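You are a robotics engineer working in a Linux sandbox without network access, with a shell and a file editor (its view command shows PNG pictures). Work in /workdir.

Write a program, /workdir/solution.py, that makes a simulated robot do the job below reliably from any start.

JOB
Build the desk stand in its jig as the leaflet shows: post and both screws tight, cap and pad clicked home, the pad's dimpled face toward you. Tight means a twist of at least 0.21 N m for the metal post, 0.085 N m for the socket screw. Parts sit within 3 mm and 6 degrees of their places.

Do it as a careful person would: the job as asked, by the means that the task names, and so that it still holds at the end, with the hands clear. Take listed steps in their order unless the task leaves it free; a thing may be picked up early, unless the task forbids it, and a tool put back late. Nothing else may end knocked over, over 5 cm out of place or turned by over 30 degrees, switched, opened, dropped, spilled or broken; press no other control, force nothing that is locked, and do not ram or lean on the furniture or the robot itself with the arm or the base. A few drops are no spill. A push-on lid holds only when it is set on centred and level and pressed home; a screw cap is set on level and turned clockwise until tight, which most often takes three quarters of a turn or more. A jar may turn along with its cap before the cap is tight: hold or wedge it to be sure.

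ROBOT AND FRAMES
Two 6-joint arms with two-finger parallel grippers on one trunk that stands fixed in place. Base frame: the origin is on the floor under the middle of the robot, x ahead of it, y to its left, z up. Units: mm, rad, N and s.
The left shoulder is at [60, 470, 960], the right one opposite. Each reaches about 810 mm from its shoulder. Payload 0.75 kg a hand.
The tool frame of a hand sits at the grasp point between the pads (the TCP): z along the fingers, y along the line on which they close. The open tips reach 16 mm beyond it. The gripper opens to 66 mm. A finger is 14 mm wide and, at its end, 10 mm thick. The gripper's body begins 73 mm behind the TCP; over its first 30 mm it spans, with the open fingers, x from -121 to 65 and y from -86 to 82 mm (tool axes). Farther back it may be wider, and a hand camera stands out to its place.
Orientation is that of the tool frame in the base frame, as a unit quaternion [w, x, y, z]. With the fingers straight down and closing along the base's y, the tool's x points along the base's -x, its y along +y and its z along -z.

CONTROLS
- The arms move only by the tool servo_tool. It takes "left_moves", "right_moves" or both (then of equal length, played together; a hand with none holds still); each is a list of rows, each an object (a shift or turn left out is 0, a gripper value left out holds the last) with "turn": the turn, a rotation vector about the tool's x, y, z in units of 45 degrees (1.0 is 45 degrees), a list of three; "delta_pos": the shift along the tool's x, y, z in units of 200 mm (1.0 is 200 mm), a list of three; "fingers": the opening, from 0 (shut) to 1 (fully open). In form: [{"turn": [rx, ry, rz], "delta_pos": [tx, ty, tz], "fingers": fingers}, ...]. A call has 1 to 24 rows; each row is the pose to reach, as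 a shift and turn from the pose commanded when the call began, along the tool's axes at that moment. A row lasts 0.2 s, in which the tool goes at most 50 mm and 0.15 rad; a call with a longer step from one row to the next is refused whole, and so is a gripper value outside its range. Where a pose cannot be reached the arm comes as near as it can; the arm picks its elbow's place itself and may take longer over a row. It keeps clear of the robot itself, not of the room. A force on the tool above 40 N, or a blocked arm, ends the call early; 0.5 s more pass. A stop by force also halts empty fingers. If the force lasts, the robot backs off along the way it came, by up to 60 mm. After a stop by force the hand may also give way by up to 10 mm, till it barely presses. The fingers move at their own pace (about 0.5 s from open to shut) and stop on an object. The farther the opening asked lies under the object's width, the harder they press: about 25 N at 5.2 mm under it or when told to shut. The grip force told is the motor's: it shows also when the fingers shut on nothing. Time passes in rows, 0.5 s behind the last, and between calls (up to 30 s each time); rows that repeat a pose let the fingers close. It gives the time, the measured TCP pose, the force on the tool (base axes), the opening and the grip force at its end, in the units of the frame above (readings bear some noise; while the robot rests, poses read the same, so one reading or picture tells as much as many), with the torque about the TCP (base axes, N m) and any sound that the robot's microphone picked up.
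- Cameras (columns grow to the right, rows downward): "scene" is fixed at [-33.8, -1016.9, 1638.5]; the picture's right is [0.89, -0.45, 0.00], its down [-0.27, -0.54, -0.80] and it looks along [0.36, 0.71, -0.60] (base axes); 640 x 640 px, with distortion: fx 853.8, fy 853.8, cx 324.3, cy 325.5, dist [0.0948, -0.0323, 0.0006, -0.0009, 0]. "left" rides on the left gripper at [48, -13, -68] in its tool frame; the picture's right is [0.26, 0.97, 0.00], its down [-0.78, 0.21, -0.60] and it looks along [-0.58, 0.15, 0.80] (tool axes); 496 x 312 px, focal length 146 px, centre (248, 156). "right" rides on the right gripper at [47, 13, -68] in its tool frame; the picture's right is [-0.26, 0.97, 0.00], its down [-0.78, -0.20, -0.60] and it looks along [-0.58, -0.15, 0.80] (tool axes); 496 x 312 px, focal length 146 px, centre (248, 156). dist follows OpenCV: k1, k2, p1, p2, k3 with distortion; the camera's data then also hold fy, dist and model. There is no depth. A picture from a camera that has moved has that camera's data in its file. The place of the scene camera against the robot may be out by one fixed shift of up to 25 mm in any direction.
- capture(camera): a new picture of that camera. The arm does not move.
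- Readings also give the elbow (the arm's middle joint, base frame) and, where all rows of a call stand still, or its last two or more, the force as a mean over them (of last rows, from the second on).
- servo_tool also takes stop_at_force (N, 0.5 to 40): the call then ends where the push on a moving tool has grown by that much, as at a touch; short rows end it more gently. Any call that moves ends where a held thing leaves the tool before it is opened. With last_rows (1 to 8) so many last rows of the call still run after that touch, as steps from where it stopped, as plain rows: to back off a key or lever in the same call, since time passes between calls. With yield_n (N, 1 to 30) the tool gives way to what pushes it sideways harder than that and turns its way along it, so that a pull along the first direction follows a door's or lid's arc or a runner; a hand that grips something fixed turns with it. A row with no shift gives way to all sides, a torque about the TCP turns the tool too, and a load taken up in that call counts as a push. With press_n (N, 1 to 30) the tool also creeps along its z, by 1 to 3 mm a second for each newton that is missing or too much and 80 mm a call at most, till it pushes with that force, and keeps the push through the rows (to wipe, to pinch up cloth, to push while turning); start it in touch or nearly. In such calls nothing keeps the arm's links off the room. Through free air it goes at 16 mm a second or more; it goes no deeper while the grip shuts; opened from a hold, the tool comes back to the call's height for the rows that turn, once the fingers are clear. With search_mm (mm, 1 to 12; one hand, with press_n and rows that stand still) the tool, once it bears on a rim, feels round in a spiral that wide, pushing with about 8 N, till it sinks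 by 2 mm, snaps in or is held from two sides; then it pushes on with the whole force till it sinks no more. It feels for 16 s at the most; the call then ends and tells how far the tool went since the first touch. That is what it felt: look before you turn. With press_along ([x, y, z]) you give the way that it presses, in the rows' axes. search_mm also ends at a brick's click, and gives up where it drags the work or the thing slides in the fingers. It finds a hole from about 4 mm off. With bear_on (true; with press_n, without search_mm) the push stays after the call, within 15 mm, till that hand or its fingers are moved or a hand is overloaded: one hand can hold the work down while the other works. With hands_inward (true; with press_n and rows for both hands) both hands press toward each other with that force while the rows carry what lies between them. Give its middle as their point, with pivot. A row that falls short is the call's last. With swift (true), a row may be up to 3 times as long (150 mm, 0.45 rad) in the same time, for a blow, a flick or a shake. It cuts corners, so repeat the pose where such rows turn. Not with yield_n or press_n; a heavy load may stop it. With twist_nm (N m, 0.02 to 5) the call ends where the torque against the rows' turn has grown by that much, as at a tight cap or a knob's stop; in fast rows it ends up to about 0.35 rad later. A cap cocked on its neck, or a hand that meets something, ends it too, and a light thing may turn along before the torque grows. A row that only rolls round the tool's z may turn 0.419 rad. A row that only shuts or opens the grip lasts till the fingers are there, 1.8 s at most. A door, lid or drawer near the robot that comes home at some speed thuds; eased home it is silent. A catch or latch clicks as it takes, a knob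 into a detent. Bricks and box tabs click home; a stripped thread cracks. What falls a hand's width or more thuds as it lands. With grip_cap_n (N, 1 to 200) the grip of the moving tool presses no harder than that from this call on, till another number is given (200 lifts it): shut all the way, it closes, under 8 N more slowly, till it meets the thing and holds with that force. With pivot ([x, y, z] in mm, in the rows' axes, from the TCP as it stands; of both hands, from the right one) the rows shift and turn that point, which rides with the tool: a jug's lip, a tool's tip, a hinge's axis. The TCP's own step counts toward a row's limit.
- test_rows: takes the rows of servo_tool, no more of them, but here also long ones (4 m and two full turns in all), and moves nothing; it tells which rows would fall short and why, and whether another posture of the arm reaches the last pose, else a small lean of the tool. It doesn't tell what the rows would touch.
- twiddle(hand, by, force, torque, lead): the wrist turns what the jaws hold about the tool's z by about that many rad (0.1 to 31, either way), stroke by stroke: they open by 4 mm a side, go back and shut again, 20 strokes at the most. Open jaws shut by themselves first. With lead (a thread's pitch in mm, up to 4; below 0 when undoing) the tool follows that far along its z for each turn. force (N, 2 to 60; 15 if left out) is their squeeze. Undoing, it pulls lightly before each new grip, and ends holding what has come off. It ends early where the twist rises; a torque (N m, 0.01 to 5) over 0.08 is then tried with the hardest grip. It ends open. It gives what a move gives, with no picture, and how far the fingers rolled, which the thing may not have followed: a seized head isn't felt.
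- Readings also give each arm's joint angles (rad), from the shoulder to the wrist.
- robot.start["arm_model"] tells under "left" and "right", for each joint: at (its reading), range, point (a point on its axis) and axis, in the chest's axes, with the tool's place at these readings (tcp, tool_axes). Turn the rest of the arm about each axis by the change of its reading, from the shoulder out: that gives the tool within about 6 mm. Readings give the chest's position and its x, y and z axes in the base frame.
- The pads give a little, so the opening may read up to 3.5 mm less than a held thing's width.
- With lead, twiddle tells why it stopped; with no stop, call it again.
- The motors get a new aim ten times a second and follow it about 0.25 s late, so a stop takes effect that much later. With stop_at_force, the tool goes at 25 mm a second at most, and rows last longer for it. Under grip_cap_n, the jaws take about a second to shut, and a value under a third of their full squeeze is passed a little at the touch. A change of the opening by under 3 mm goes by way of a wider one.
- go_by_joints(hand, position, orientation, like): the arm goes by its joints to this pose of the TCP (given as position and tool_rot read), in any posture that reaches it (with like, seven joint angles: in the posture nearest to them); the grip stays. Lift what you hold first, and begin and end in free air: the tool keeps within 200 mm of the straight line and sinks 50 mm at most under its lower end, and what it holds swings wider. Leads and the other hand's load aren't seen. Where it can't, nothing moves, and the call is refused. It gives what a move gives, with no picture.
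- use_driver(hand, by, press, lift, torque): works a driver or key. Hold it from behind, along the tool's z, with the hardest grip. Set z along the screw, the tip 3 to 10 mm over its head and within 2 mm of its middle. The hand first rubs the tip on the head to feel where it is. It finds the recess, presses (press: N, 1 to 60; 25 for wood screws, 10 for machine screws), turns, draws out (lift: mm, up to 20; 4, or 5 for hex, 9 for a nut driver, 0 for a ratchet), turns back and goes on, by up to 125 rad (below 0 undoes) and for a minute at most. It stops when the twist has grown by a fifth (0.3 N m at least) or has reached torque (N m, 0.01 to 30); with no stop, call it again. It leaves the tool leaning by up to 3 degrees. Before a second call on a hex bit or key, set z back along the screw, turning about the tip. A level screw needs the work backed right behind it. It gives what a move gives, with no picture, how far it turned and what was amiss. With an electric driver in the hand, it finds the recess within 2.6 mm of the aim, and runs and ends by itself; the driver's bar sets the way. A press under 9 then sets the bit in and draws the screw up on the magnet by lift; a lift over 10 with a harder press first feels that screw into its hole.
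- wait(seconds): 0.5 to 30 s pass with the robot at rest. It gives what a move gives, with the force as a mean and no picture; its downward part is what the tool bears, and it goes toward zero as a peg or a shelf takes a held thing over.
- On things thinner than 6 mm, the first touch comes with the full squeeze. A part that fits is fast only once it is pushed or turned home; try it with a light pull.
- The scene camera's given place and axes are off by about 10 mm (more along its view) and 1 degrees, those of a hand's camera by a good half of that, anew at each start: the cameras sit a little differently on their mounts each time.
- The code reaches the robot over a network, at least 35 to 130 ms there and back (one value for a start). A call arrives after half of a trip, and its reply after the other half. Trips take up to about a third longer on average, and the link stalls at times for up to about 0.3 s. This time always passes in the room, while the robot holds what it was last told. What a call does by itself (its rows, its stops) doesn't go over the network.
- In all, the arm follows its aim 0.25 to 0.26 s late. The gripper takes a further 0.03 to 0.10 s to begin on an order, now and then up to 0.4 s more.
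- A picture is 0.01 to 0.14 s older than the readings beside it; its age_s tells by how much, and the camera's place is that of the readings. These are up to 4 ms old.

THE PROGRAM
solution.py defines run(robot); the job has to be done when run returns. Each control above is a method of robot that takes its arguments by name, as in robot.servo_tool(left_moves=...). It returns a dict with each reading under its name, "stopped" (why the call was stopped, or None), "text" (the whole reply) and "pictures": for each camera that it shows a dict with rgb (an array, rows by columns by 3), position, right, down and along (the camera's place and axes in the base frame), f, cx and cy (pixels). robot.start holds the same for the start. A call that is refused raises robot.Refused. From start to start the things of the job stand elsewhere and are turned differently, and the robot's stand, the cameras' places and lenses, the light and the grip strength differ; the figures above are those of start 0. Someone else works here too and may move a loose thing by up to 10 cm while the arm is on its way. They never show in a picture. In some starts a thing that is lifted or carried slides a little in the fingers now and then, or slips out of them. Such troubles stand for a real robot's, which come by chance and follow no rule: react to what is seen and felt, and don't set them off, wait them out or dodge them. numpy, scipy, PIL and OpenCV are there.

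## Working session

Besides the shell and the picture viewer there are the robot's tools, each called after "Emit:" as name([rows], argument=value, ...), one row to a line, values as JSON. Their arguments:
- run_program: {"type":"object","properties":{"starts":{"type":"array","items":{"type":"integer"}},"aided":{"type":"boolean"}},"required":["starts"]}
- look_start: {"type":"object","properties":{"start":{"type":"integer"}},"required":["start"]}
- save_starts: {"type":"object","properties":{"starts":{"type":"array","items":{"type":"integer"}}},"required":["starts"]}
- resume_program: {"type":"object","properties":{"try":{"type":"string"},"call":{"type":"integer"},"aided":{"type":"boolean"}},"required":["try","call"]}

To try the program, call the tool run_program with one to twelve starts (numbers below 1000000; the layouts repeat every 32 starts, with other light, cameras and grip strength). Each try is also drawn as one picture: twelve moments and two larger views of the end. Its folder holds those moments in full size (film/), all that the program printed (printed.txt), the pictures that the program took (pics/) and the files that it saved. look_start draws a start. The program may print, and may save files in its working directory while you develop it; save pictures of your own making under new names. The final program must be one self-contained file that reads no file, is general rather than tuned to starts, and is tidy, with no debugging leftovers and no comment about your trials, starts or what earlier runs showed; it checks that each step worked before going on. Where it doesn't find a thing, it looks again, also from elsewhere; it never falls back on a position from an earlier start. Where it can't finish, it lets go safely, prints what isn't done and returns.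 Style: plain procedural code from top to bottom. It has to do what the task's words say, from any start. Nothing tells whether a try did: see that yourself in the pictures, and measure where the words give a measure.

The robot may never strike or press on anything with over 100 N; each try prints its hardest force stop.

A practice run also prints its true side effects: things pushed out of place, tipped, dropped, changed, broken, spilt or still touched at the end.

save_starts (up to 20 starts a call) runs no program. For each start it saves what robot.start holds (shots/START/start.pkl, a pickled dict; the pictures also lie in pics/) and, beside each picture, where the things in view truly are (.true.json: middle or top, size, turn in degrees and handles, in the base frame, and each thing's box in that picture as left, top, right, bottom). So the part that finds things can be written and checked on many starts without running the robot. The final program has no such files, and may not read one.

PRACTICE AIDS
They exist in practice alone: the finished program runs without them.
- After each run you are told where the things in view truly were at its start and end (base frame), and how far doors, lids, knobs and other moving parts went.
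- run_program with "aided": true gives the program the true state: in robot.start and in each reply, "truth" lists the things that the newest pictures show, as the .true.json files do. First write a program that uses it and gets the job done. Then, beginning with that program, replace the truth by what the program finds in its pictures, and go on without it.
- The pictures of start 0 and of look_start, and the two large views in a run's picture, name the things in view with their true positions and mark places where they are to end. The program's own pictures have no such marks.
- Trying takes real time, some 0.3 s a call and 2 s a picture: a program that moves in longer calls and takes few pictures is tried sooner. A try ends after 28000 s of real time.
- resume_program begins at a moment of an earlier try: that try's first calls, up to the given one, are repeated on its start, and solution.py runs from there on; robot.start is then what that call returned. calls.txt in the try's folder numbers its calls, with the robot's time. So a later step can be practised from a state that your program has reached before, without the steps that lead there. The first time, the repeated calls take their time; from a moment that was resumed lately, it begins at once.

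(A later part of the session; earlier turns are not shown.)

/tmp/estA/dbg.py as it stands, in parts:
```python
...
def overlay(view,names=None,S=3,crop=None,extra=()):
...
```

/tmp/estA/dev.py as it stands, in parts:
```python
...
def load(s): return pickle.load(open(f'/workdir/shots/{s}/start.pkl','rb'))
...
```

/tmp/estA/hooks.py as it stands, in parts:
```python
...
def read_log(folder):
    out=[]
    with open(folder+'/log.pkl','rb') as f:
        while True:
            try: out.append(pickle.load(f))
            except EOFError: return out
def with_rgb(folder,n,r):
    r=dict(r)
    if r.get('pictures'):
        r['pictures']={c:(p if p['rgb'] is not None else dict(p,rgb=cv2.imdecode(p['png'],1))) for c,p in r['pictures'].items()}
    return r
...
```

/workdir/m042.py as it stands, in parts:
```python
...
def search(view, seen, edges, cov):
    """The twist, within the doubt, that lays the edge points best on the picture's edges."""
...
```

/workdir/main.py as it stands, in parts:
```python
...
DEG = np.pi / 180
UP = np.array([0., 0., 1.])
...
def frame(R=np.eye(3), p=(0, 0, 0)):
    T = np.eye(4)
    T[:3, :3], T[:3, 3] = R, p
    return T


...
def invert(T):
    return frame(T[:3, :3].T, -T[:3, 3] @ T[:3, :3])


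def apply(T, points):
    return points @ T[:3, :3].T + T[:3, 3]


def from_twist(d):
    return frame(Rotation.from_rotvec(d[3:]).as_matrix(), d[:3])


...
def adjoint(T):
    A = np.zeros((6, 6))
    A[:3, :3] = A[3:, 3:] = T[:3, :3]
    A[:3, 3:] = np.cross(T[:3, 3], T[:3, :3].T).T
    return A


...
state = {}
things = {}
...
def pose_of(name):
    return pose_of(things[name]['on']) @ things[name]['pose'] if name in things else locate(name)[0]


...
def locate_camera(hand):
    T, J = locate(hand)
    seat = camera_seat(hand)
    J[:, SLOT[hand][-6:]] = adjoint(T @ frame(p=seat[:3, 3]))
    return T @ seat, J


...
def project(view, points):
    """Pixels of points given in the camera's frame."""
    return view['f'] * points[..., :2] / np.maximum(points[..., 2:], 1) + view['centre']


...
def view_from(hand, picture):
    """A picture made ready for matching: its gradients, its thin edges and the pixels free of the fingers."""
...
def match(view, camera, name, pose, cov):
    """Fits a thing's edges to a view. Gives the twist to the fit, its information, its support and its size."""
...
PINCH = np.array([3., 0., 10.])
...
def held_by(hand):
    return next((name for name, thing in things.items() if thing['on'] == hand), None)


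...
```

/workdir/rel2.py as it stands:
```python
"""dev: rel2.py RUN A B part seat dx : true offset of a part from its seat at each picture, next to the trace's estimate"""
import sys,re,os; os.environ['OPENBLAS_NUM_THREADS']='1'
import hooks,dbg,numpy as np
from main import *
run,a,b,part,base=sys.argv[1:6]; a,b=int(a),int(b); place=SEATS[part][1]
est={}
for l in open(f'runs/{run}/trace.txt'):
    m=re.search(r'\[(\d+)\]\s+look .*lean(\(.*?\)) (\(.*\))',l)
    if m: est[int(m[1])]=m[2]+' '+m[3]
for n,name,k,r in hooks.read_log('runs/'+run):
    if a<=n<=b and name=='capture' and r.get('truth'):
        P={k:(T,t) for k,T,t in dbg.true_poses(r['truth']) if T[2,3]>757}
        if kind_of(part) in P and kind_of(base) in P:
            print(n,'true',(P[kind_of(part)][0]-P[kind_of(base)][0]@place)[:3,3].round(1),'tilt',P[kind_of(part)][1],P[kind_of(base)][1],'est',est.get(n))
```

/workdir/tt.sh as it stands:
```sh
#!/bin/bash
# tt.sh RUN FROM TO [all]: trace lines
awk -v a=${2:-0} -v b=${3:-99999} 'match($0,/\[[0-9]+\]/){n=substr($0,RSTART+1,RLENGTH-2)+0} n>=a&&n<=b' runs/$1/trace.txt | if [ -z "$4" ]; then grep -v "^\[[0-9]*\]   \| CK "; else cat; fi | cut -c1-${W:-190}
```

```bash
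cd /workdir; python rel2.py 042_start29 780 1240 arm collar | awk 'NR%3==1'; W=150 ./tt.sh 042_start29 960 1330 | grep -v lined | head -40;  R=042 C='(130,0,370,190)' S=2 N=3 T=collar,swivel python mp.py 29:784 29:805 29:822 29:892 29:1010 29:1231
```

```text
782 true [-1.5  2.  35. ] tilt 1 1 est (0.0 0.4) (-1.5 2.0 35.9)
795 true [-1.5  2.  18. ] tilt 1 1 est (-0.2 -0.3) (-0.8 1.0 18.9)
809 true [-1.5  3.  17. ] tilt 1 1 est (-0.0 0.0) (-1.4 1.2 18.3)
822 true [ 0.5  3.  17. ] tilt 1 5 est (-0.2 -0.4) (-0.4 0.8 15.1)
837 true [-0.5  3.  20. ] tilt 1 3 est (-0.1 -0.2) (-0.1 1.5 19.1)
850 true [-1.5  3.  17. ] tilt 2 3 est (-0.1 0.3) (-1.3 0.2 17.6)
870 true [-1.5  4.  17. ] tilt 1 3 est (-0.2 -0.1) (-1.1 1.3 18.4)
892 true [-1.   4.9 17. ] tilt 1 5 est (0.2 0.2) (-1.0 1.5 16.1)
919 true [ 1.5  4.  18. ] tilt 1 3 est (-0.2 -0.2) (0.5 0.9 19.5)
932 true [ 0.5  6.  17. ] tilt 2 3 est (-0.2 -0.4) (-1.0 3.1 19.0)
952 true [-0.5  1.  17. ] tilt 1 3 est (-0.1 -0.4) (-0.3 -1.4 19.0)
972 true [ 1.8  4.9 17. ] tilt 2 4 est (0.0 -0.2) (0.4 1.8 18.3)
992 true [-2.2  2.9 17. ] tilt 1 3 est (0.0 -0.4) (-2.7 0.3 18.7)
1003 true [-1.2  3.9 17. ] tilt 1 5 est (-0.1 -0.4) (-2.0 0.8 17.9)
1011 true [-2.   2.9 18. ] tilt 1 3 est (0.0 0.0) (-1.1 1.0 20.4)
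1022 true [-1.   3.9 17. ] tilt 1 4 est (-0.2 -0.7) (-0.7 1.3 18.4)
1040 true [-0.2  3.9 17. ] tilt 1 3 est (-0.1 0.2) (-0.6 0.8 18.4)
1057 true [-1.   3.9 17. ] tilt 1 3 est (-0.0 -0.4) (-0.4 1.4 18.6)
1071 true [-0.2  2.9 17. ] tilt 1 3 est (0.0 -0.2) (-1.4 -0.1 18.9)
1085 true [ 0.8  3.9 17. ] tilt 1 5 est (0.0 -0.3) (-0.6 0.0 17.7)
1109 true [ 0.8  3.9 17. ] tilt 2 3 est (-0.1 -1.0) (-1.2 1.7 21.0)
1131 true [ 0.3  3.9 16. ] tilt 2 4 est (-0.4 -0.3) (-0.5 1.1 19.4)
1145 true [-0.2  5.8 14. ] tilt 2 4 est (0.2 -1.8) (-0.5 3.4 19.3)
1165 true [-0.8  4.8 17. ] tilt 0 5 est (0.1 -1.0) (-0.6 2.9 19.1)
1189 true [-3.3  1.7 18. ] tilt 1 4 est (-0.0 -0.3) (-1.2 -0.7 19.6)
1200 true [-2.3  3.6 17. ] tilt 1 4 est (-0.4 -0.6) (0.4 1.9 19.7)
1214 true [-8.3  1.4 16. ] tilt 1 4 est (-0.2 -1.3) (-3.1 0.3 19.3)
1231 true [-10.3   2.2  13. ] tilt 3 4 est (-0.7 -3.7) (0.2 1.1 19.4)
s6:0.5 [985]   look r arm:0.45 in(-31.8 0.5 10.5) lean(0.0 0.7) (1.7 1.6 17.7)
s6:1.6 [1003]   look r arm:0.51 in(-31.8 0.5 10.3) lean(-0.1 -0.4) (-2.0 0.8 17.9)
[1003] enter arm False (-2.0 0.8 17.9) gap 16.9 est[358 -42 904] err(-9.3 -0.9 0.2) tilt 1 yaw -92/-93
[1007] bring arm  (-0.3 1.9 27.3) gap 16.9 est[360 -41 914] err(-8.6 -0.9 -0.4) tilt 0 yaw -92/-93
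s6:1.7 [1022]   look r arm:0.44 in(-31.8 0.6 10.2) lean(-0.2 -0.7) (-0.7 1.3 18.4)
s6:0.8 [1043]   look r arm:0.44 in(-32.0 0.5 10.8) lean(-0.2 0.5) (-0.3 1.2 17.2)
s6:0.4 [1064]   look r arm:0.43 in(-31.8 0.6 10.2) lean(-0.3 -0.6) (-0.2 2.1 18.1)
s6:0.6 [1085]   look r arm:0.41 in(-31.8 0.6 10.2) lean(0.0 -0.3) (-0.6 0.0 17.7)
s6:2.6 s3:0.3 [1114]   look r arm:0.46 in(-31.8 0.7 8.1) lean(-0.3 -3.3) (-0.6 2.3 19.0)
s6:0.5 [1141]   look r arm:0.44 in(-31.8 0.8 8.2) lean(0.1 -0.1) (0.5 0.7 18.4)
s6:0.3 [1165]   look r arm:0.43 in(-31.7 0.8 6.9) lean(0.1 -1.0) (-0.6 2.9 19.1)
s6:0.1 [1192]   look r arm:0.45 in(-31.8 0.7 6.9) lean(-0.0 -0.6) (-0.9 -0.8 19.2)
s6:1.3 [1207]   look r arm:0.44 in(-31.5 0.6 5.2) lean(-0.7 -2.7) (0.9 2.1 19.4)
s6:1.3 [1231]   look r arm:0.47 in(-30.8 0.5 2.4) lean(-0.7 -3.7) (0.2 1.1 19.4)
[1231] enter arm False (0.2 1.1 19.4) gap 17.0 est[358 -42 904] err(-8.3 -0.6 4.4) tilt 3 yaw -92/-93
[1231] !! Trouble: the arm did not go home
s6:0.9 [1246]   look r arm:0.48
[1246] set_down arm   est[ 624 -467  750] err(-5.2 1.7 0.1) tilt 0 yaw 71/70
[1246] PLAN arm right cost 3.3 tilt 12 w 17.5  
[1250] approach arm True 0.49 est[ 623 -468  750] err(-5.5 1.3 0.1) tilt 0 yaw 71/70
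[1259] grasp arm right gap 16.9 F 20.5
[1261] pick arm   gap 17.1 est[ 623 -467  777] err(-5.5 1.9 1.9) tilt 0 yaw 71/70
[1267] bring arm  (-0.2 2.2 27.5) gap 17.1 est[358 -41 912] err(-8.1 -1.6 -0.5) tilt 1 yaw -90/-91
s6:1.1 [1288]   look r arm:0.44 in(-31.8 -0.2 9.3) lean(-0.8 -2.5) (-0.5 1.9 18.5)
s6:2.4 s2:0.3 [1308]   look r arm:0.47 in(-31.3 -0.2 6.4) lean(-0.7 -5.1) (-0.1 1.6 18.7)
042_start29 784 [('arm colla', [367, -15, 892], 1, -88), ('swivel ar', [365, -87, 933], 0, -92)]
042_start29 805 [('arm colla', [367, -15, 892], 1, -88), ('swivel ar', [366, -87, 923], 1, -92)]
042_start29 822 [('arm colla', [366, -16, 892], 5, -88), ('swivel ar', [366, -87, 921], 1, -92)]
042_start29 892 [('arm colla', [367, -16, 891], 5, -87), ('swivel ar', [366, -85, 921], 1, -92)]
042_start29 1011 [('arm colla', [367, -15, 892], 3, -87), ('swivel ar', [365, -86, 924], 1, -92)]
042_start29 1231 [('arm colla', [370, -15, 892], 4, -77), ('swivel ar', [364, -86, 919], 3, -93)]
```

View /workdir/v/a.png

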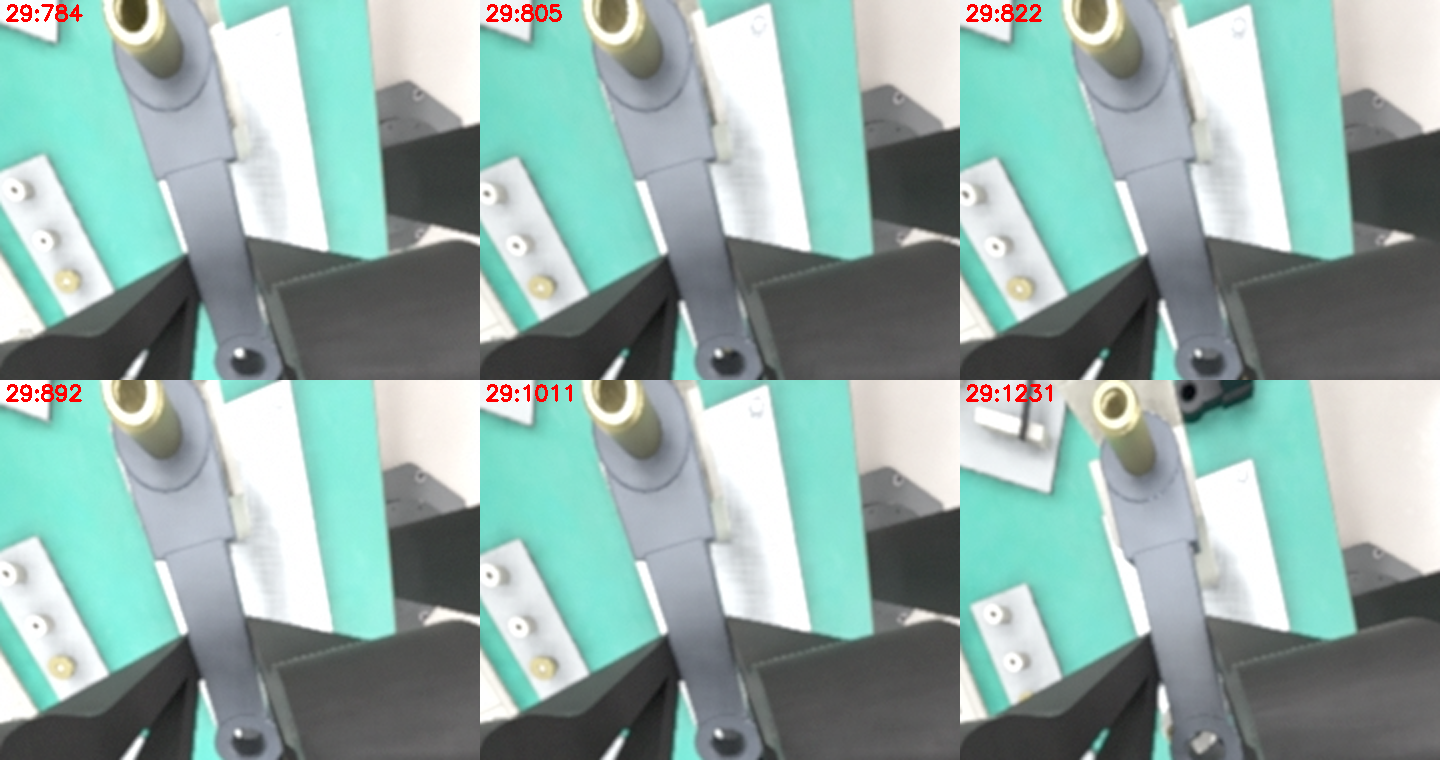

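```bash
cd /workdir; cat > pk.py <<'E'
"""dev: pk.py RUN: pecks per entry, offset when lined up and when in"""
import re,glob,collections,sys
D=collections.defaultdict(list)
for f in sorted(glob.glob(f'runs/{sys.argv[1]}_start*/trace.txt')):
    s=f.split('start')[1].split('/')[0]; L=[]; W=0
    for l in open(f):
        if re.search(r'\] bring ',l): L=[]; W=0
        m=re.search(r'lined \((.*?)\)',l)
        if m: L.append(m[1])
        W+='wiggle' in l
        m=re.search(r'enter (\w+) (\w+) \((.*?)\)',l)
        if m: D[m[1]].append('%s:%d%s%s(%s)'%(s,len(L),'w'*min(W,3),'!'*(m[2]=='False'),' '.join(m[3].split()[:2])))
for k,v in D.items(): print(k,' '.join(v))
E
python pk.py 042; grep -h "CK" runs/042_start27/trace.txt | grep -v hover | awk '{printf "%s %s %s | ",$1,$3,$4}'
```

```text
foot 22:1w(1.8 -0.7) 23:1w(0.2 -0.0) 24:1w(0.7 1.6) 25:1(-0.7 0.5) 26:1w(-0.0 0.5) 27:1(0.4 0.4) 28:1(-0.4 0.1) 29:1(0.0 0.1) 30:1ww(0.7 -2.7) 31:1(-0.3 -0.4)
weight1 22:1(0.6 0.8) 23:1(-1.1 1.2) 24:1(-0.2 1.2) 25:1w(-0.4 -0.9) 25:1w(-0.3 1.3) 25:1(-0.8 -0.6) 25:1(-0.4 -0.4) 25:1w(-0.2 -0.5) 25:1(-0.6 0.5) 25:1w(-0.6 -0.6) 26:1(0.7 0.9) 27:1(-0.9 0.1) 28:1(-1.0 0.2) 29:1(-0.6 1.3) 30:1(-1.9 0.7) 30:1(-1.1 0.3) 30:1(-1.0 -0.1) 30:1(-1.0 -0.5) 31:1(-1.1 0.5)
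weight2 22:1w(1.5 0.2) 23:1(-0.4 1.2) 24:1(1.3 0.4) 26:1(0.7 0.9) 27:1(-1.6 1.4) 28:1(-0.7 0.1) 29:1(-0.9 1.7) 31:1w(-0.6 -0.2)
dome 22:1(0.7 0.4) 24:1(0.8 1.1) 26:1(0.3 0.9) 27:1(-1.9 1.3) 28:1(-0.1 0.8) 29:1(-1.0 1.6) 31:1(-0.0 0.4)
post 22:1w(0.1 2.0) 23:1(-0.7 1.0) 24:1w(1.6 2.6) 26:1ww(2.5 -0.9) 27:1(-1.1 0.7) 28:1(-1.4 0.8) 29:1(-0.3 0.9) 31:1(-1.4 1.1)
sleeve 22:1w(1.0 2.6) 23:1(-0.6 1.6) 24:1(1.0 1.0) 27:1(-0.7 -0.1) 28:1(-0.2 0.2) 29:1(-0.6 1.3) 31:1(-0.2 -0.1)
collar 22:1(-0.1 -0.9) 23:1(1.0 0.2) 24:1(0.2 0.9) 27:1(-1.1 0.4) 28:1(0.3 -0.8) 29:1ww(9.8 6.8) 29:1ww(8.4 8.2) 29:1(0.7 -0.6) 31:1(-1.4 0.1)
cap 22:1(-0.2 0.3) 23:1(-0.0 0.4) 24:1(0.3 0.2) 27:1(-0.4 0.9) 28:1(0.6 -0.0) 29:1(-0.1 0.0) 31:1(0.8 0.6)
nylon1 22:1(-1.9 0.8) 23:2(0.8 -0.6) 24:1(0.2 1.8) 27:1(-0.4 -0.3) 28:1(-0.3 -0.9) 29:1(-0.8 1.4) 31:1(-0.3 -1.2)
arm 22:1(-0.2 -0.5) 23:1(-0.4 -0.3) 24:1(-0.4 -0.4) 27:1(-0.1 0.5) 28:1(-0.3 0.3) 29:10!(-2.0 0.8) 29:10!(0.2 1.1) 29:3(0.7 0.7) 31:1(-1.1 0.1)
cup1 22:9(-0.6 1.5) 23:1(-0.2 -0.4) 24:1(0.2 -0.0) 27:2(-0.2 -0.3) 28:1(-0.0 0.0) 31:1(0.7 0.5)
nylon2 23:2(0.1 -0.2) 24:1(-0.5 -0.1) 27:1(0.1 0.1) 28:1(0.1 -0.5)
screw1 23:2(0.1 0.2) 24:2(-0.0 -0.5) 27:2(-0.2 0.1) 28:2(-0.4 -0.5)
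holder 24:1(0.8 -0.4) 27:1(0.5 0.3) 28:1(-0.9 -0.2)
cup2 24:1(1.0 4.6) 27:1(0.0 0.5) 28:1(-1.2 0.0)
screw2 24:2(-0.0 0.4) 27:2(0.5 -0.1) 28:2(0.7 -0.1)
pad 24:1(1.3 -0.3) 27:1(0.3 -0.4) 28:10!(-1.9 -1.1) 28:10!(-1.8 -1.1)
[62] survey 135 | [62] clear_jig 135 | [111] foot 190 | [165] weight1 253 | [233] weight2 327 | [289] dome 387 | [422] post 559 | [477] sleeve 619 | [528] collar 678 | [572] cap 727 | [607] nylon1 775 | [662] arm 832 | [679] securearm 852 | [761] cup1 929 | [795] nylon2 974 | [1046] screw1 1262 | [1065] securescrew1 1285 | [1128] holder 1359 | [1154] secureholder 1389 | [1197] cup2 1434 | [1454] screw2 1748 | [1506] pad 1802 | [1509] withdraw 1810 | 
```

```bash
cd /workdir; W=200 ./tt.sh 042_start23 1000 1330 | grep -v "lined" | cut -c1-200 | awk '/stroke/{c++; if(c%4) next} {print}' | tail -52
```

```text
[1027] stroke 2.89 gap 8.3 F 32 d(1.4 -1.0 -0.5) z 910.1 M 0.02 [('arm', [366, 35, 892], 3, -88), ('met', [365, 56, 850], 0, -29), ('soc', [368, 5, 907], 3, -59)]
[1065] wind_up 0.062 True 0.12 0.06 0.05 0.10
[1073] stroke 0.79 gap 7.8 F 32 d(-0.5 0.3 -0.4) z 911.8 M 0.17 [('arm', [365, 35, 892], 0, -91), ('met', [365, 56, 850], 0, -29), ('soc', [365, 6, 908], 0, 137)]
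[1078] wind_up 0.062 True 0.13 0.17 0.12 0.11
[1094] wind_up 0.062 False 0.01 0.00 -0.02 -0.05 -0.02 0.03 0.11
[1110] wind_up 0.062 False 0.07 0.08 -0.03 0.01 -0.01 -0.02 0.07
[1126] wind_up 0.062 False 0.08 0.04 0.03 -0.05 -0.03 -0.02 0.06
[1134] stroke 0.78 gap 8.5 F 32 d(-0.3 1.0 -0.1) z 912.8 M 0.15 [('arm', [365, 35, 892], 1, -92), ('met', [365, 55, 850], 0, -29), ('soc', [364, 6, 908], 1, 101)]
[1142] wind_up 0.062 False 0.10 -0.02 -0.03 -0.07 -0.06 -0.10 0.02
[1158] wind_up 0.062 False 0.08 0.07 0.04 0.01 -0.02 -0.02 0.05
[1174] wind_up 0.062 False 0.10 0.06 0.02 0.03 -0.00 -0.06 -0.02
[1190] wind_up 0.062 False 0.06 0.04 0.05 0.02 -0.03 -0.09 0.02
[1198] stroke 0.78 gap 8.7 F 33 d(-0.2 0.6 -0.5) z 913.2 M 0.12 [('arm', [365, 35, 892], 1, -92), ('met', [365, 55, 850], 0, -29), ('soc', [364, 6, 908], 1, 101)]
[1206] wind_up 0.062 False 0.06 0.05 0.08 0.00 -0.04 -0.06 -0.01
[1222] !! Trouble: the fingers missed the screw1
[1243] wind_up 0.070 False 0.10 0.07 0.07 0.04 -0.00 -0.05 0.05
[1259] wind_up 0.070 False 0.07 -0.00 -0.03 -0.03 -0.06 -0.10 0.03
[1275] wind_up 0.070 False 0.09 -0.01 -0.04 -0.06 -0.05 -0.10 -0.02
[1292] stroke 0.79 gap 8.6 F 32 d(0.1 0.2 -0.9) z 914.5 M 0.04 [('arm', [365, 35, 892], 1, -91), ('met', [365, 56, 850], 0, -29), ('soc', [365, 6, 908], 1, 103)]
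[1301] wind_up 0.070 False 0.06 0.08 0.06 -0.03 -0.01 -0.02 -0.06
[1317] !! Trouble: the fingers missed the screw1
[1317] !! ENOUGH troubles
```

```bash
cd /workdir; W=150 ./tt.sh 042_start23 1028 1224 all | cut -c1-140; echo; for s in 24 27 28; do grep "wind_up\|tighten" runs/042_start$s/trace.txt | cut -c1-90; done
```

```text
[1030]   look r screw1:0.59
[1036]   settle 2 (0.1 0.2 0.3) trim (-1.1 -0.3 0.4) stretch 575
[1038] stroke 2.89 gap 7.8 F 32 d(0.1 -0.7 0.1) z 911.4 M 0.05 [('arm', [366, 35, 892], 2, -89), ('met', [365, 56, 850], 0, -29), ('soc', [3
[1041]   look r screw1:0.62
[1050]   settle 3 (0.4 -0.2 0.3) trim (-1.3 -0.4 0.7) stretch 574
[1052] stroke 2.88 gap 7.7 F 32 d(-0.0 -0.1 -0.0) z 911.5 M 0.03 [('arm', [365, 35, 892], 1, -91), ('met', [365, 56, 850], 0, -29), ('soc', 
[1055]   look r screw1:0.62
[1058]   settle 1 (-0.1 -0.4 0.4) trim (-1.3 -0.2 0.5) stretch 575
[1060] stroke 2.33 gap 8.6 F 32 d(-0.2 0.8 0.1) z 911.1 M 0.07 [('arm', [365, 34, 892], 0, -91), ('met', [365, 55, 850], 0, -29), ('soc', [3
[1065] wind_up 0.062 True 0.12 0.06 0.05 0.10
[1068]   look r screw1:0.56
[1071]   settle 1 (0.2 -0.1 -0.1) trim (-1.4 -0.1 0.5) stretch 574
[1073] stroke 0.79 gap 7.8 F 32 d(-0.5 0.3 -0.4) z 911.8 M 0.17 [('arm', [365, 35, 892], 0, -91), ('met', [365, 56, 850], 0, -29), ('soc', [
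[1078] wind_up 0.062 True 0.13 0.17 0.12 0.11
[1081]   look r screw1:0.58
[1084]   settle 1 (-0.6 0.3 -0.3) trim (-1.1 -0.3 0.7) stretch 574
[1086] stroke 0.78 gap 8.6 F 32 d(-0.2 0.6 0.0) z 911.9 M 0.08 [('arm', [365, 35, 892], 1, -92), ('met', [365, 55, 850], 0, -29), ('soc', [3
[1094] wind_up 0.062 False 0.01 0.00 -0.02 -0.05 -0.02 0.03 0.11
[1097]   look r screw1:0.55
[1100]   settle 1 (0.3 0.0 -0.4) trim (-1.3 -0.3 0.9) stretch 574
[1102] stroke 0.78 gap 8.4 F 32 d(-0.7 0.7 0.0) z 911.9 M 0.11 [('arm', [365, 35, 892], 0, -92), ('met', [366, 55, 850], 0, -29), ('soc', [3
[1110] wind_up 0.062 False 0.07 0.08 -0.03 0.01 -0.01 -0.02 0.07
[1113]   look r screw1:0.58
[1116]   settle 1 (-0.4 0.4 -0.1) trim (-1.1 -0.5 1.0) stretch 574
[1118] stroke 0.79 gap 8.6 F 32 d(-0.3 0.3 0.2) z 912.3 M 0.09 [('arm', [365, 35, 892], 1, -92), ('met', [366, 55, 850], 0, -29), ('soc', [3
[1126] wind_up 0.062 False 0.08 0.04 0.03 -0.05 -0.03 -0.02 0.06
[1129]   look r screw1:0.53
[1132]   settle 1 (0.2 0.0 0.3) trim (-1.2 -0.5 0.8) stretch 574
[1134] stroke 0.78 gap 8.5 F 32 d(-0.3 1.0 -0.1) z 912.8 M 0.15 [('arm', [365, 35, 892], 1, -92), ('met', [365, 55, 850], 0, -29), ('soc', [
[1142] wind_up 0.062 False 0.10 -0.02 -0.03 -0.07 -0.06 -0.10 0.02
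[1145]   look r screw1:0.59
[1148]   settle 1 (0.3 -0.0 0.2) trim (-1.3 -0.5 0.7) stretch 574
[1150] stroke 0.78 gap 8.8 F 32 d(-0.6 1.1 -0.3) z 912.8 M 0.10 [('arm', [365, 36, 892], 1, -92), ('met', [365, 56, 850], 0, -29), ('soc', [
[1158] wind_up 0.062 False 0.08 0.07 0.04 0.01 -0.02 -0.02 0.05
[1161]   look r screw1:0.59
[1164]   settle 1 (0.1 -0.0 0.0) trim (-1.4 -0.5 0.7) stretch 574
[1166] stroke 0.79 gap 8.6 F 32 d(-0.4 0.9 -0.1) z 912.6 M 0.11 [('arm', [365, 35, 892], 1, -92), ('met', [365, 56, 850], 0, -29), ('soc', [
[1174] wind_up 0.062 False 0.10 0.06 0.02 0.03 -0.00 -0.06 -0.02
[1177]   look r screw1:0.59
[1180]   settle 1 (0.1 0.1 0.0) trim (-1.5 -0.6 0.7) stretch 574
[1182] stroke 0.78 gap 8.7 F 32 d(0.2 1.1 0.3) z 912.9 M 0.11 [('arm', [365, 35, 892], 0, -92), ('met', [365, 56, 850], 0, -29), ('soc', [36
[1190] wind_up 0.062 False 0.06 0.04 0.05 0.02 -0.03 -0.09 0.02
[1193]   look r screw1:0.60
[1196]   settle 1 (-0.2 0.1 0.2) trim (-1.4 -0.6 0.6) stretch 574
[1198] stroke 0.78 gap 8.7 F 33 d(-0.2 0.6 -0.5) z 913.2 M 0.12 [('arm', [365, 35, 892], 1, -92), ('met', [365, 55, 850], 0, -29), ('soc', [
[1206] wind_up 0.062 False 0.06 0.05 0.08 0.00 -0.04 -0.06 -0.01
[1209]   look r screw1:0.56
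[1221]   settle 4 (0.5 1.1 3.3) trim (-1.4 -0.2 0.4) stretch 574
[1222] !! Trouble: the fingers missed the screw1

[478] wind_up 0.302 True 0.51 0.37 0.38 0.55
[481] tighten post   est[411 -40 795] err(-3.7 5.3 -0.3) tilt 0
[1167] wind_up 0.060 True 0.12 0.10 0.12 0.12
[1183] wind_up 0.060 False 0.08 0.09 0.03 0.02 -0.00 -0.04 -0.01
[1202] wind_up 0.060 True 0.12 0.13 0.09 0.05
[1221] wind_up 0.060 True 0.19 0.12 0.09 0.07
[1234] wind_up 0.060 True 0.20 0.15 0.12 0.10
[1237] tighten screw1   est[411 -91 898] err(-3.3 3.7 -0.6) tilt 0
[1573] wind_up 0.070 True 0.06 0.11 0.10 0.08
[1586] wind_up 0.070 True 0.07 0.11 0.16 0.14
[1599] wind_up 0.070 True 0.08 0.08 0.14 0.11
[1602] tighten screw2   est[ 413 -179  915] err(-2.5 -84.2 15.9) tilt 0
[419] wind_up 0.290 True 0.32 0.42 0.50 0.35
[422] tighten post   est[370 -96 795] err(5.3 0.1 0.1) tilt 0
[1010] wind_up 0.070 True 0.11 0.11 0.14 0.10
[1027] wind_up 0.070 True 0.21 0.18 0.13 0.15
[1043] wind_up 0.070 True 0.13 0.07 0.04 0.05
[1046] tighten screw1   est[ 368 -147  899] err(4.2 -1.7 0.0) tilt 0
[1425] wind_up 0.040 True 0.12 0.07 0.04 0.11
[1438] wind_up 0.040 True 0.13 0.15 0.11 0.13
[1451] wind_up 0.040 True 0.15 0.13 0.11 0.09
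[1454] tighten screw2   est[ 369 -235  916] err(4.4 -1.4 0.2) tilt 0
[470] wind_up 0.290 True 0.55 0.75 0.61 0.58
[473] tighten post   est[361 -93 794] err(-4.5 2.8 -0.8) tilt 0
[1119] wind_up 0.070 True 0.06 0.06 0.09 0.12
[1132] wind_up 0.070 True 0.14 0.16 0.10 0.12
[1148] wind_up 0.070 True 0.16 0.18 0.15 0.12
[1151] tighten screw1   est[ 359 -145  897] err(-4.2 0.0 -1.8) tilt 0
[1462] wind_up 0.060 True 0.03 0.05 0.07 0.10
[1473] wind_up 0.060 True 0.15 0.17 0.18 0.17
[1486] wind_up 0.060 True 0.15 0.12 0.18 0.16
[1489] tighten screw2   est[ 360 -234  914] err(-4.6 0.2 -1.6) tilt 0
```

```bash
cd /workdir; python - <<'E'
import hooks
for s in (31,22):
  last={}
  for n,name,k,r in hooks.read_log(f'runs/042_start{s}'):
    if name=='capture' and r.get('truth'):
        cur=sorted((tuple(round(c) for c in t['centre']),t['tilt']) for t in r['truth'] if 'nylon' in t['name'])
        key=tuple((tuple(x//3 for x in c),t//4) for c,t in cur)
        if cur and key not in last and n>500: print(s,n,k['camera'],cur)
        last[key]=1
E
grep -n "PLAN nylon\|PLAN cup\|grasp nylon\|grasp cup" runs/042_start31/trace.txt | cut -c1-100
```

```text
31 618 left [((518, 37, 767), 65), ((527, 75, 794), 10)]
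31 620 left [((362, -47, 928), 10), ((518, 37, 767), 65)]
31 622 left [((368, -44, 915), 9), ((518, 37, 767), 65)]
31 629 left [((367, -44, 911), 9), ((518, 37, 767), 65)]
31 643 left [((368, -44, 912), 8), ((518, 37, 767), 65)]
31 654 left [((372, -44, 888), 3), ((518, 37, 767), 65)]
31 727 right [((371, -45, 890), 1), ((518, 37, 767), 65)]
31 782 left [((368, -45, 890), 0), ((518, 38, 767), 65)]
22 635 left [((572, 43, 793), 12), ((576, 1, 767), 0)]
22 637 left [((409, -94, 930), 12), ((576, 1, 767), 0)]
22 639 left [((413, -94, 915), 12), ((576, 1, 767), 0)]
22 646 left [((414, -95, 912), 13), ((576, 1, 767), 0)]
22 656 left [((413, -95, 912), 13), ((576, 1, 767), 0)]
22 673 left [((412, -94, 890), 1), ((576, 1, 767), 0)]
22 724 right [((414, -95, 888), 3), ((576, 1, 767), 0)]
22 976 right [((415, -94, 890), 0), ((574, 0, 789), 10)]
22 978 right [((415, -94, 890), 0), ((420, -183, 956), 13)]
22 980 right [((415, -94, 890), 0), ((419, -183, 942), 12)]
22 987 right [((415, -94, 890), 0), ((418, -183, 933), 12)]
22 991 right [((415, -94, 890), 0), ((417, -183, 932), 12)]
22 1001 right [((415, -95, 890), 0), ((419, -179, 918), 91)]
22 1029 right [((417, -95, 890), 0), ((534, 82, 751), 180)]
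310:[599] PLAN nylon1 left cost 4.9 tilt 18 w 24  
316:[616] grasp nylon1 left gap 23.0 F 7.7
371:[727] PLAN cup1 left cost 5.9 tilt 30 w 22  
377:[747] grasp cup1 left gap 20.5 F 33.0
398:[782] PLAN nylon2 right cost 7.3 tilt 36 w 24  
```

```bash
cd /workdir; ./tt.sh 042_start31 598 660 all | cut -c1-150; R=042 C='(150,10,350,160)' S=2 N=4 T=nylon python mp.py 31:603 31:605 31:608 31:618 22:970 22:976 22:991 22:1001
```

```text
[599]   look r cap:0.55
[599] shows_seated cap True 0.55 lie(-0.3 0.3 1.0 1.1 -1.6 150.4) est[366  10 897] err(0.5 4.0 -0.3) tilt 0
[599] let_go cap True  est[366  10 897] err(0.5 4.0 -0.3) tilt 0
[599] CK cap 839 988
[599] PLAN nylon1 left cost 4.9 tilt 18 w 24  
[602]   look l nylon1:0.57
[604]   look l nylon1:0.50
[604] approach nylon1 True 0.50 est[527  79 766] err(-0.1 5.4 -0.1) tilt 0
[606]   look l nylon1:0.45
[615]   settle 3 (0.1 0.5 -0.1) trim (-0.7 -0.5 1.2) stretch 547
[616] grasp nylon1 left gap 23.0 F 7.7
[618]   look l nylon1:0.47 in(-0.3 0.1 7.1) lean(-0.8 -0.0) 
[618] pick nylon1   gap 23.0 est[528  78 793] err(1.1 3.3 3.3) tilt 10
[620]   look l nylon1:0.47 in(-0.4 0.1 6.9) lean(-0.4 -1.0) (-5.2 -2.4 40.3)
[622]   look l nylon1:0.44 in(-0.2 0.1 6.6) lean(-0.3 -1.2) (1.0 -0.1 27.0)
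[622] bring nylon1  (1.0 -0.1 27.0) gap 23.0 est[368 -41 914] err(0.4 3.0 1.8) tilt 9
[622] CK nylon1_hover 875 1013
[628]   settle 2 (-0.4 -0.3 0.0) trim (-0.6 0.1 1.1) stretch 562
[629]   look l nylon1:0.50 in(-0.1 0.1 6.5) lean(-0.3 -0.9) (0.6 0.1 21.9)
[638]   settle 3 (0.3 -0.0 1.8) trim (-0.9 -0.4 1.1) stretch 562
[639]   look l nylon1:0.49 in(0.0 0.1 6.3) lean(-0.3 -0.9) (0.8 0.3 22.8)
[642]   settle 1 (-0.2 -0.1 1.0) trim (-0.7 -0.3 0.6) stretch 561
[643]   look l nylon1:0.50 in(0.1 0.1 6.2) lean(-0.4 -0.6) (0.8 0.2 22.9)
[643] (1.0 -0.1 27.0) lined (0.8 0.2 22.9)
s6:7.5 s5:2.2 s2:0.3 [651] wait  pop F [0.1, 0.0, 0.9] gap 53.7 
s2:1.0 [651] enter nylon1 True (-0.3 -1.2 11.9) gap 23.0 est[367 -42 899] err(-0.6 2.3 3.1) tilt 9
[654]   look l nylon1:0.59
[654] shows_seated nylon1 True 0.59 lie(-0.2 0.3 0.2 0.3 -0.2 -25.9) est[372 -40 888] err(0.0 4.1 1.6) tilt 3
[654] let_go nylon1 True  est[372 -40 888] err(0.0 4.1 1.6) tilt 3
[654] CK nylon1 906 1053
[656]   look l cap:0.45
[658]   look l cap:0.40
[658] approach cap True 0.40 est[366   9 897] err(0.8 2.9 -0.8) tilt 0
[660]   look l cap:0.46
042_start31 602 [('nylon was', [527, 74, 767], 0, -95), ('nylon was', [523, 31, 767], 0, -95)]
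042_start31 604 [('nylon was', [527, 74, 767], 0, -95), ('nylon was', [523, 31, 767], 0, -95)]
042_start31 606 [('nylon was', [527, 74, 767], 0, -95), ('nylon was', [523, 31, 767], 0, -95)]
042_start31 618 [('nylon was', [527, 75, 794], 10, -96), ('nylon was', [518, 37, 767], 65, -118)]
042_start22 976 [('nylon was', [415, -94, 890], 0, -107), ('nylon was', [574, 0, 789], 10, -85)]
042_start22 976 [('nylon was', [415, -94, 890], 0, -107), ('nylon was', [574, 0, 789], 10, -85)]
042_start22 991 [('nylon was', [415, -94, 890], 0, -107), ('nylon was', [417, -183, 932], 12, 15)]
042_start22 1001 [('nylon was', [415, -95, 890], 0, -107), ('nylon was', [419, -179, 918], 91, -31)]
```

View /workdir/v/a.png

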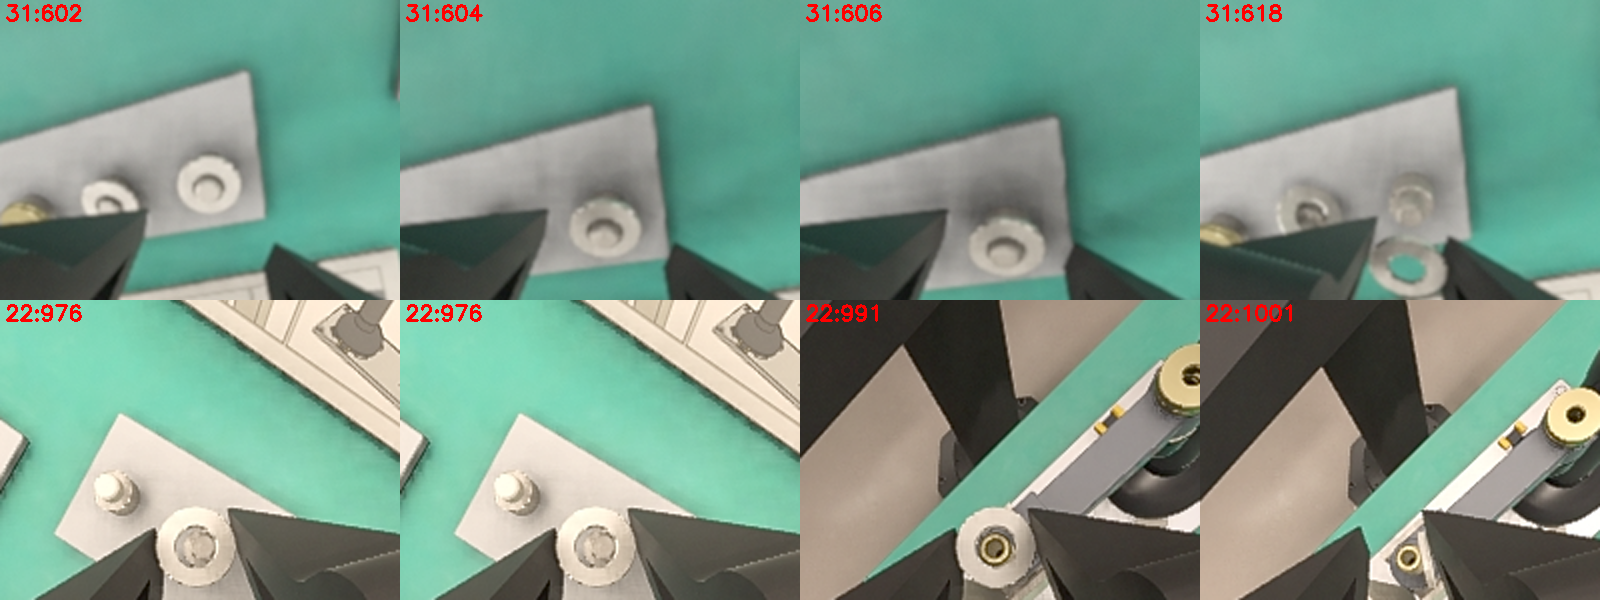

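```bash
cd /workdir; ./tt.sh 042_start22 960 1012 all | cut -c1-150; cat sv.py; ls runs/042_start22/ck_*
```

```text
[961]   look r nylon2:0.70
[973]   settle 4 (0.1 0.2 -0.1) trim (-0.9 0.7 2.1) stretch 585
[974] grasp nylon2 right gap 22.5 F 8.0
[976]   look r nylon2:0.49 in(0.5 -0.1 14.7) lean(0.7 0.8) 
[976] pick nylon2   gap 22.5 est[580   8 787] err(6.1 7.5 2.1) tilt 10
[978]   look r nylon2:0.63 in(0.3 -0.1 14.4) lean(3.2 1.1) (1.8 -0.1 46.4)
[980]   look r nylon2:0.62 in(0.6 -0.1 14.1) lean(0.7 2.0) (1.7 0.4 32.0)
[980] bring nylon2  (1.7 0.4 32.0) gap 22.5 est[ 426 -178  938] err(7.1 4.9 0.7) tilt 12
[980] CK nylon2_hover 1175 1422
[986]   settle 2 (0.1 -0.4 0.4) trim (-1.5 0.2 0.5) stretch 554
[987]   look r nylon2:0.68 in(0.7 -0.2 13.9) lean(1.2 1.7) (1.1 -0.2 23.2)
[990]   settle 1 (-0.3 0.2 -0.1) trim (-1.3 0.1 0.5) stretch 553
[991]   look r nylon2:0.66 in(0.7 -0.2 13.8) lean(1.7 1.2) (0.6 0.4 23.0)
[991] (1.7 0.4 32.0) lined (0.6 0.4 23.0)
s6:5.7 s6:2.7 [996] order go_by_joints RuntimeError('the nylon2 slipped out') None
[996] !! Trouble: the nylon2 slipped out
[1001]   look r nylon2:0.36
[1001] shows_seated nylon2 False 0.36 lie(0.1 -1.4 1.2 -0.0 0.0 104.6) est[ 421 -179  907] err(2.3 -0.4 5.9) tilt 91
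[1004]   look r 
[1004]   look r nylon2:0.35
[1004] shows_seated nylon2 False 0.35 lie(0.1 0.2 -0.2 -0.3 0.4 105.4) est[ 423 -179  905] err(4.1 -0.4 4.3) tilt 91
[1006]   look r 
[1008]   look r 
[1008] seen_close nylon2 True [ 423. -179.  925.] 33 35 37 37 39  est[ 421 -180  907] err(2.5 -1.1 6.1) tilt 91
[1008] find_again nylon2   est[ 421 -180  907] err(2.5 -1.1 6.1) tilt 91
[1008] PLAN nylon2 right cost 3.4 tilt 12 w 24  
[1010]   look r nylon2:0.45
[1012]   look r nylon2:0.37
[1012] approach nylon2 True 0.37 est[ 423 -179  907] err(4.1 -0.5 6.3) tilt 91
"""dev only: loads the survey views of a logged run"""
import os; os.environ['OPENBLAS_NUM_THREADS']='1'
import main as M, hooks, dbg, time, sys, cv2; cv2.setNumThreads(1)
from main import *
def load_views(run,upto=52):
    R=hooks.Replay('runs/'+run); begin(R); screws={}
    for hand in HANDS: seat_camera(view_from(hand,R.start['pictures'][hand]))
    views=[]; T=[]
    for n,name,kw,r in R.log:
        if n>upto: break
        if name in('capture','start'):
            for t in r.get('truth') or []:
                if not any(t['name']==u['name'] and np.linalg.norm(np.subtract(t['centre'],u['centre']))<3 for u in T): T.append(t)
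        if name=='capture':
            h=kw['camera']; v=view_from(h,hooks.with_rgb('',n,r)['pictures'][h]); set_joints(h,v['joints']); p=pose_of(h)[:3,3]; views.append(dict(v,middling=p[0]<400 and abs(p[1])<130,n=n))
        elif name!='start' and 'refused' not in r and name!='go_by_joints': take_reply(r)
    return views,T
import pickle
def at_picture(run,n,names=FIXTURES):
    s,t=pickle.load(open(f'/tmp/sv_{run}.pkl','rb')); state.clear(); things.clear(); state.update(s); things.update(t)
    for m,name,kw,r in hooks.read_log('runs/'+run):
        if m>n: break
        if name=='capture' and m==n:
            h=kw['camera']; v=view_from(h,hooks.with_rgb('',n,r)['pictures'][h]); set_joints(h,v['joints'])
            for _ in range(2):
                for x in names: track(v,x)
            return v
        if name in('servo_tool','wait') and 'refused' not in r: take_reply(r)
def unproject(v,px,name,z):
    C=invert(pose_of(name))@locate_camera(v['hand'])[0]; d=C[:3,:3]@np.r_[(np.array(px)-v['centre'])/v['f'],1]
    return C[:3,3]+d*(z-C[2,3])/d[2]
def flat(v,name,z,box,S=5):
    xs,ys=np.arange(box[0],box[1],1/S),np.arange(box[3],box[2],-1/S); G=np.dstack([*np.meshgrid(xs,ys),np.full((len(ys),len(xs)),z)])
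    im=sample(v['rgb'],project(v,apply(invert(locate_camera(v['hand'])[0])@pose_of(name),G)),cv2.INTER_CUBIC)
    for x in range(-300,300,10):
        if box[0]<=x<box[1]: cv2.line(im,(int((x-box[0])*S),0),(int((x-box[0])*S),len(ys)),(255,0,0) if x%50==0 else (0,0,255),1)
        if box[2]<=x<box[3]: cv2.line(im,(0,int((box[3]-x)*S)),(len(xs),int((box[3]-x)*S)),(255,0,0) if x%50==0 else (0,0,255),1)
    return im
runs/042_start22/ck_arm.pkl
runs/042_start22/ck_arm_hover.pkl
runs/042_start22/ck_cap.pkl
runs/042_start22/ck_cap_hover.pkl
runs/042_start22/ck_clear_jig.pkl
runs/042_start22/ck_collar.pkl
runs/042_start22/ck_collar_hover.pkl
runs/042_start22/ck_cup1.pkl
runs/042_start22/ck_cup1_hover.pkl
runs/042_start22/ck_dome.pkl
runs/042_start22/ck_dome_hover.pkl
runs/042_start22/ck_foot.pkl
runs/042_start22/ck_foot_hover.pkl
runs/042_start22/ck_nylon1.pkl
runs/042_start22/ck_nylon1_hover.pkl
runs/042_start22/ck_nylon2_hover.pkl
runs/042_start22/ck_post.pkl
runs/042_start22/ck_post_hover.pkl
runs/042_start22/ck_securearm.pkl
runs/042_start22/ck_securecup1.pkl
runs/042_start22/ck_sleeve.pkl
runs/042_start22/ck_sleeve_hover.pkl
runs/042_start22/ck_survey.pkl
runs/042_start22/ck_weight1.pkl
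runs/042_start22/ck_weight1_hover.pkl
runs/042_start22/ck_weight2.pkl
runs/042_start22/ck_weight2_hover.pkl
```

```bash
cd /workdir; cat > hv.py <<'E'
"""dev only: state and picture at a part's hover checkpoint"""
import os; os.environ['OPENBLAS_NUM_THREADS']='1'
import main as M, hooks, dbg, pickle, glob, cv2, copy, functools
from main import *
@functools.lru_cache(1)
def log_of(run): return [(n,k,r) for n,name,k,r in hooks.read_log(run) if name=='capture']
def hover(path):
    s,t,n=pickle.load(open(path,'rb')); state.clear(); things.clear(); state.update(s); things.update(t)
    m,k,r=[c for c in log_of(os.path.dirname(path)) if c[0]<=n][-1]
    v=view_from(k['camera'],hooks.with_rgb('',m,r)['pictures'][k['camera']])
    return v,r.get('truth') or []
E
cat > t25.py <<'E'
from hv import *
out=[]
for path in sorted(glob.glob('runs/042_start*/ck_nylon?_hover.pkl')):
    v,T=hover(path); name=held_by(v['hand']); P0=pose_of(name); tool=pose_of(v['hand'])
    t=min((t for t in T if 'nylon' in t['name']),key=lambda t:np.linalg.norm(t['centre']-P0[:3,3]))
    def lean(P): 
        n=P[:3,2]; y=tool[:3,1]; x=np.cross(y,UP); return np.array([n@x,n@y])/DEG
    cam=locate_camera(v['hand'])[0]; pinch=invert(things[name]['pose'])@frame(p=PINCH); pinch[:3,3]=(0,0,1)
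    A=adjoint(pinch); cov=A@np.diag(np.array([1.5,.5,1.5,8*DEG,8*DEG,.01])**2)@A.T
    a=match(v,cam,name,P0,cov*1e-3); f=match(v,cam,name,P0,cov); P=P0@from_twist(f['fit'])
    f2=match(v,cam,name,P,cov); P2=P@from_twist(f2['fit'])
    print(path[14:26],'tooltilt %2.0f'%(np.arccos(-tool[2,2])/DEG),'true',t['tilt'],'est',lean(P0).round(),'%.2f'%a['support'],'fit',lean(P).round(),'%.2f'%f['support'],lean(P2).round(),'%.2f'%f2['support'],'shift',(P2-P0)[:3,3].round(1),'true dz %.1f'%(t['centre'][2]-1-P0[2,3]))
    c=project(v,apply(invert(cam),P0[:3,3])).astype(int); things[name]['pose']=invert(tool)@P2
    out.append(dbg.overlay(v,[name],S=4,crop=(c[0]-32,c[1]-32,c[0]+32,c[1]+32)))
out+=[0*out[0]]*(-len(out)%6); cv2.imwrite('v/a.png',np.vstack([np.hstack(out[i:i+6]) for i in range(0,len(out),6)])[...,::-1])
E
python t25.py
```

```text
22/ck_nylon1 tooltilt 41 true 12 est [2. 0.] 0.40 fit [-5. 12.] 0.66 [-5. 12.] 0.67 shift [ 0.1 -0.8  0.2] true dz 0.1
22/ck_nylon2 tooltilt 37 true 12 est [-0.  0.] 0.52 fit [-2.  3.] 0.62 [-3.  4.] 0.62 shift [ 0.4 -0.1  2.4] true dz 3.3
23/ck_nylon1 tooltilt  3 true 3 est [ 1. -0.] 0.55 fit [ 0. -1.] 0.55 [-0. -1.] 0.56 shift [ 0.5 -0.6 -1. ] true dz 0.1
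23/ck_nylon2 tooltilt 25 true 3 est [-1.  1.] 0.44 fit [-1.  2.] 0.48 [-1.  2.] 0.48 shift [-0.4  0.3  0.2] true dz 0.4
24/ck_nylon1 tooltilt 34 true 1 est [1. 0.] 0.71 fit [2. 0.] 0.72 [1. 0.] 0.72 shift [ 0.1 -0.  -0. ] true dz -0.5
24/ck_nylon2 tooltilt 33 true 5 est [-2.  0.] 0.44 fit [-1.  6.] 0.48 [ 0. 10.] 0.51 shift [0.2 0.3 2.7] true dz 2.6
27/ck_nylon1 tooltilt 25 true 0 est [-1.  0.] 0.49 fit [-1. -2.] 0.51 [-0. -4.] 0.54 shift [-0.  -0.1  2.1] true dz 0.2
27/ck_nylon2 tooltilt 26 true 12 est [0. 0.] 0.59 fit [1. 3.] 0.61 [1. 2.] 0.60 shift [-0.1 -0.1  1.6] true dz 1.8
28/ck_nylon1 tooltilt 25 true 7 est [-2.  0.] 0.52 fit [-1. -3.] 0.53 [-1. -6.] 0.52 shift [-0.2 -0.1  0.3] true dz 0.4
28/ck_nylon2 tooltilt 10 true 2 est [ 1. -0.] 0.44 fit [ 1. -1.] 0.44 [ 1. -1.] 0.44 shift [ 0.1 -0.1 -0. ] true dz 0.1
29/ck_nylon1 tooltilt 17 true 2 est [ 1. -0.] 0.48 fit [-0. -1.] 0.48 [ 0. -1.] 0.49 shift [-0.2  0.2  0.3] true dz 1.4
31/ck_nylon1 tooltilt 15 true 9 est [ 1. -1.] 0.37 fit [  2. -10.] 0.44 [  2. -11.] 0.45 shift [ 0.5 -0.9 -0.6] true dz 0.2
```

View /workdir/v/a.png

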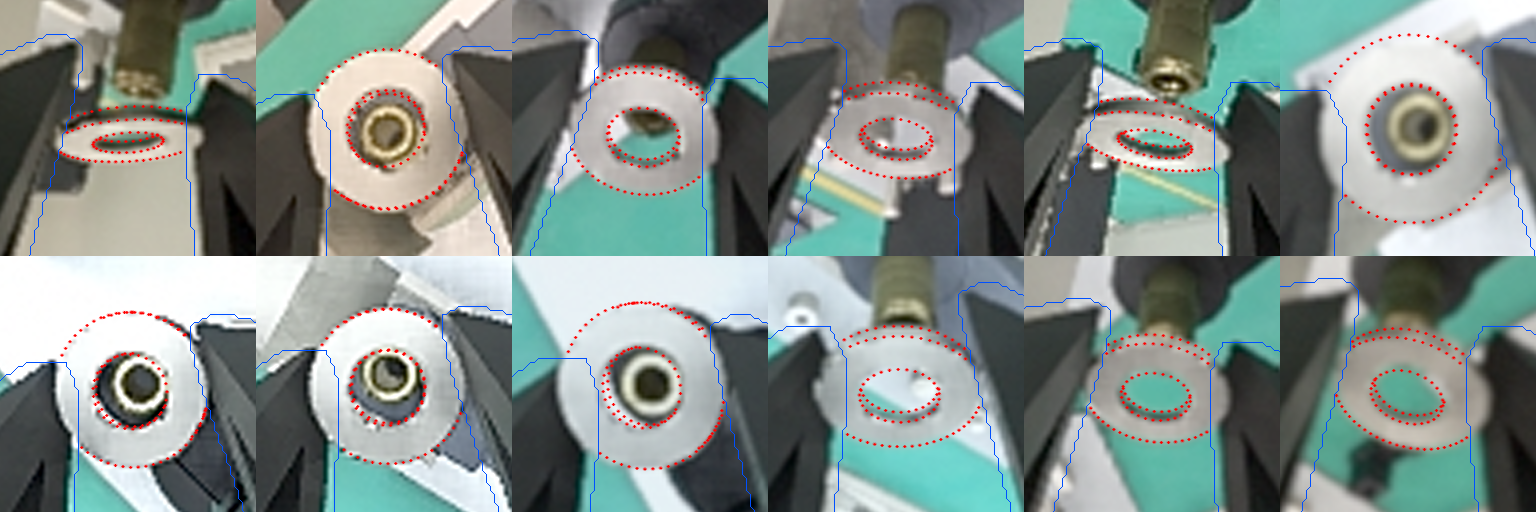

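```bash
cd /workdir; R=042 C='(60,0,440,250)' S=2 N=2 G=.6 python mp.py 28:1992 28:1994 28:1996 28:2003
```

```text
(no output)
```

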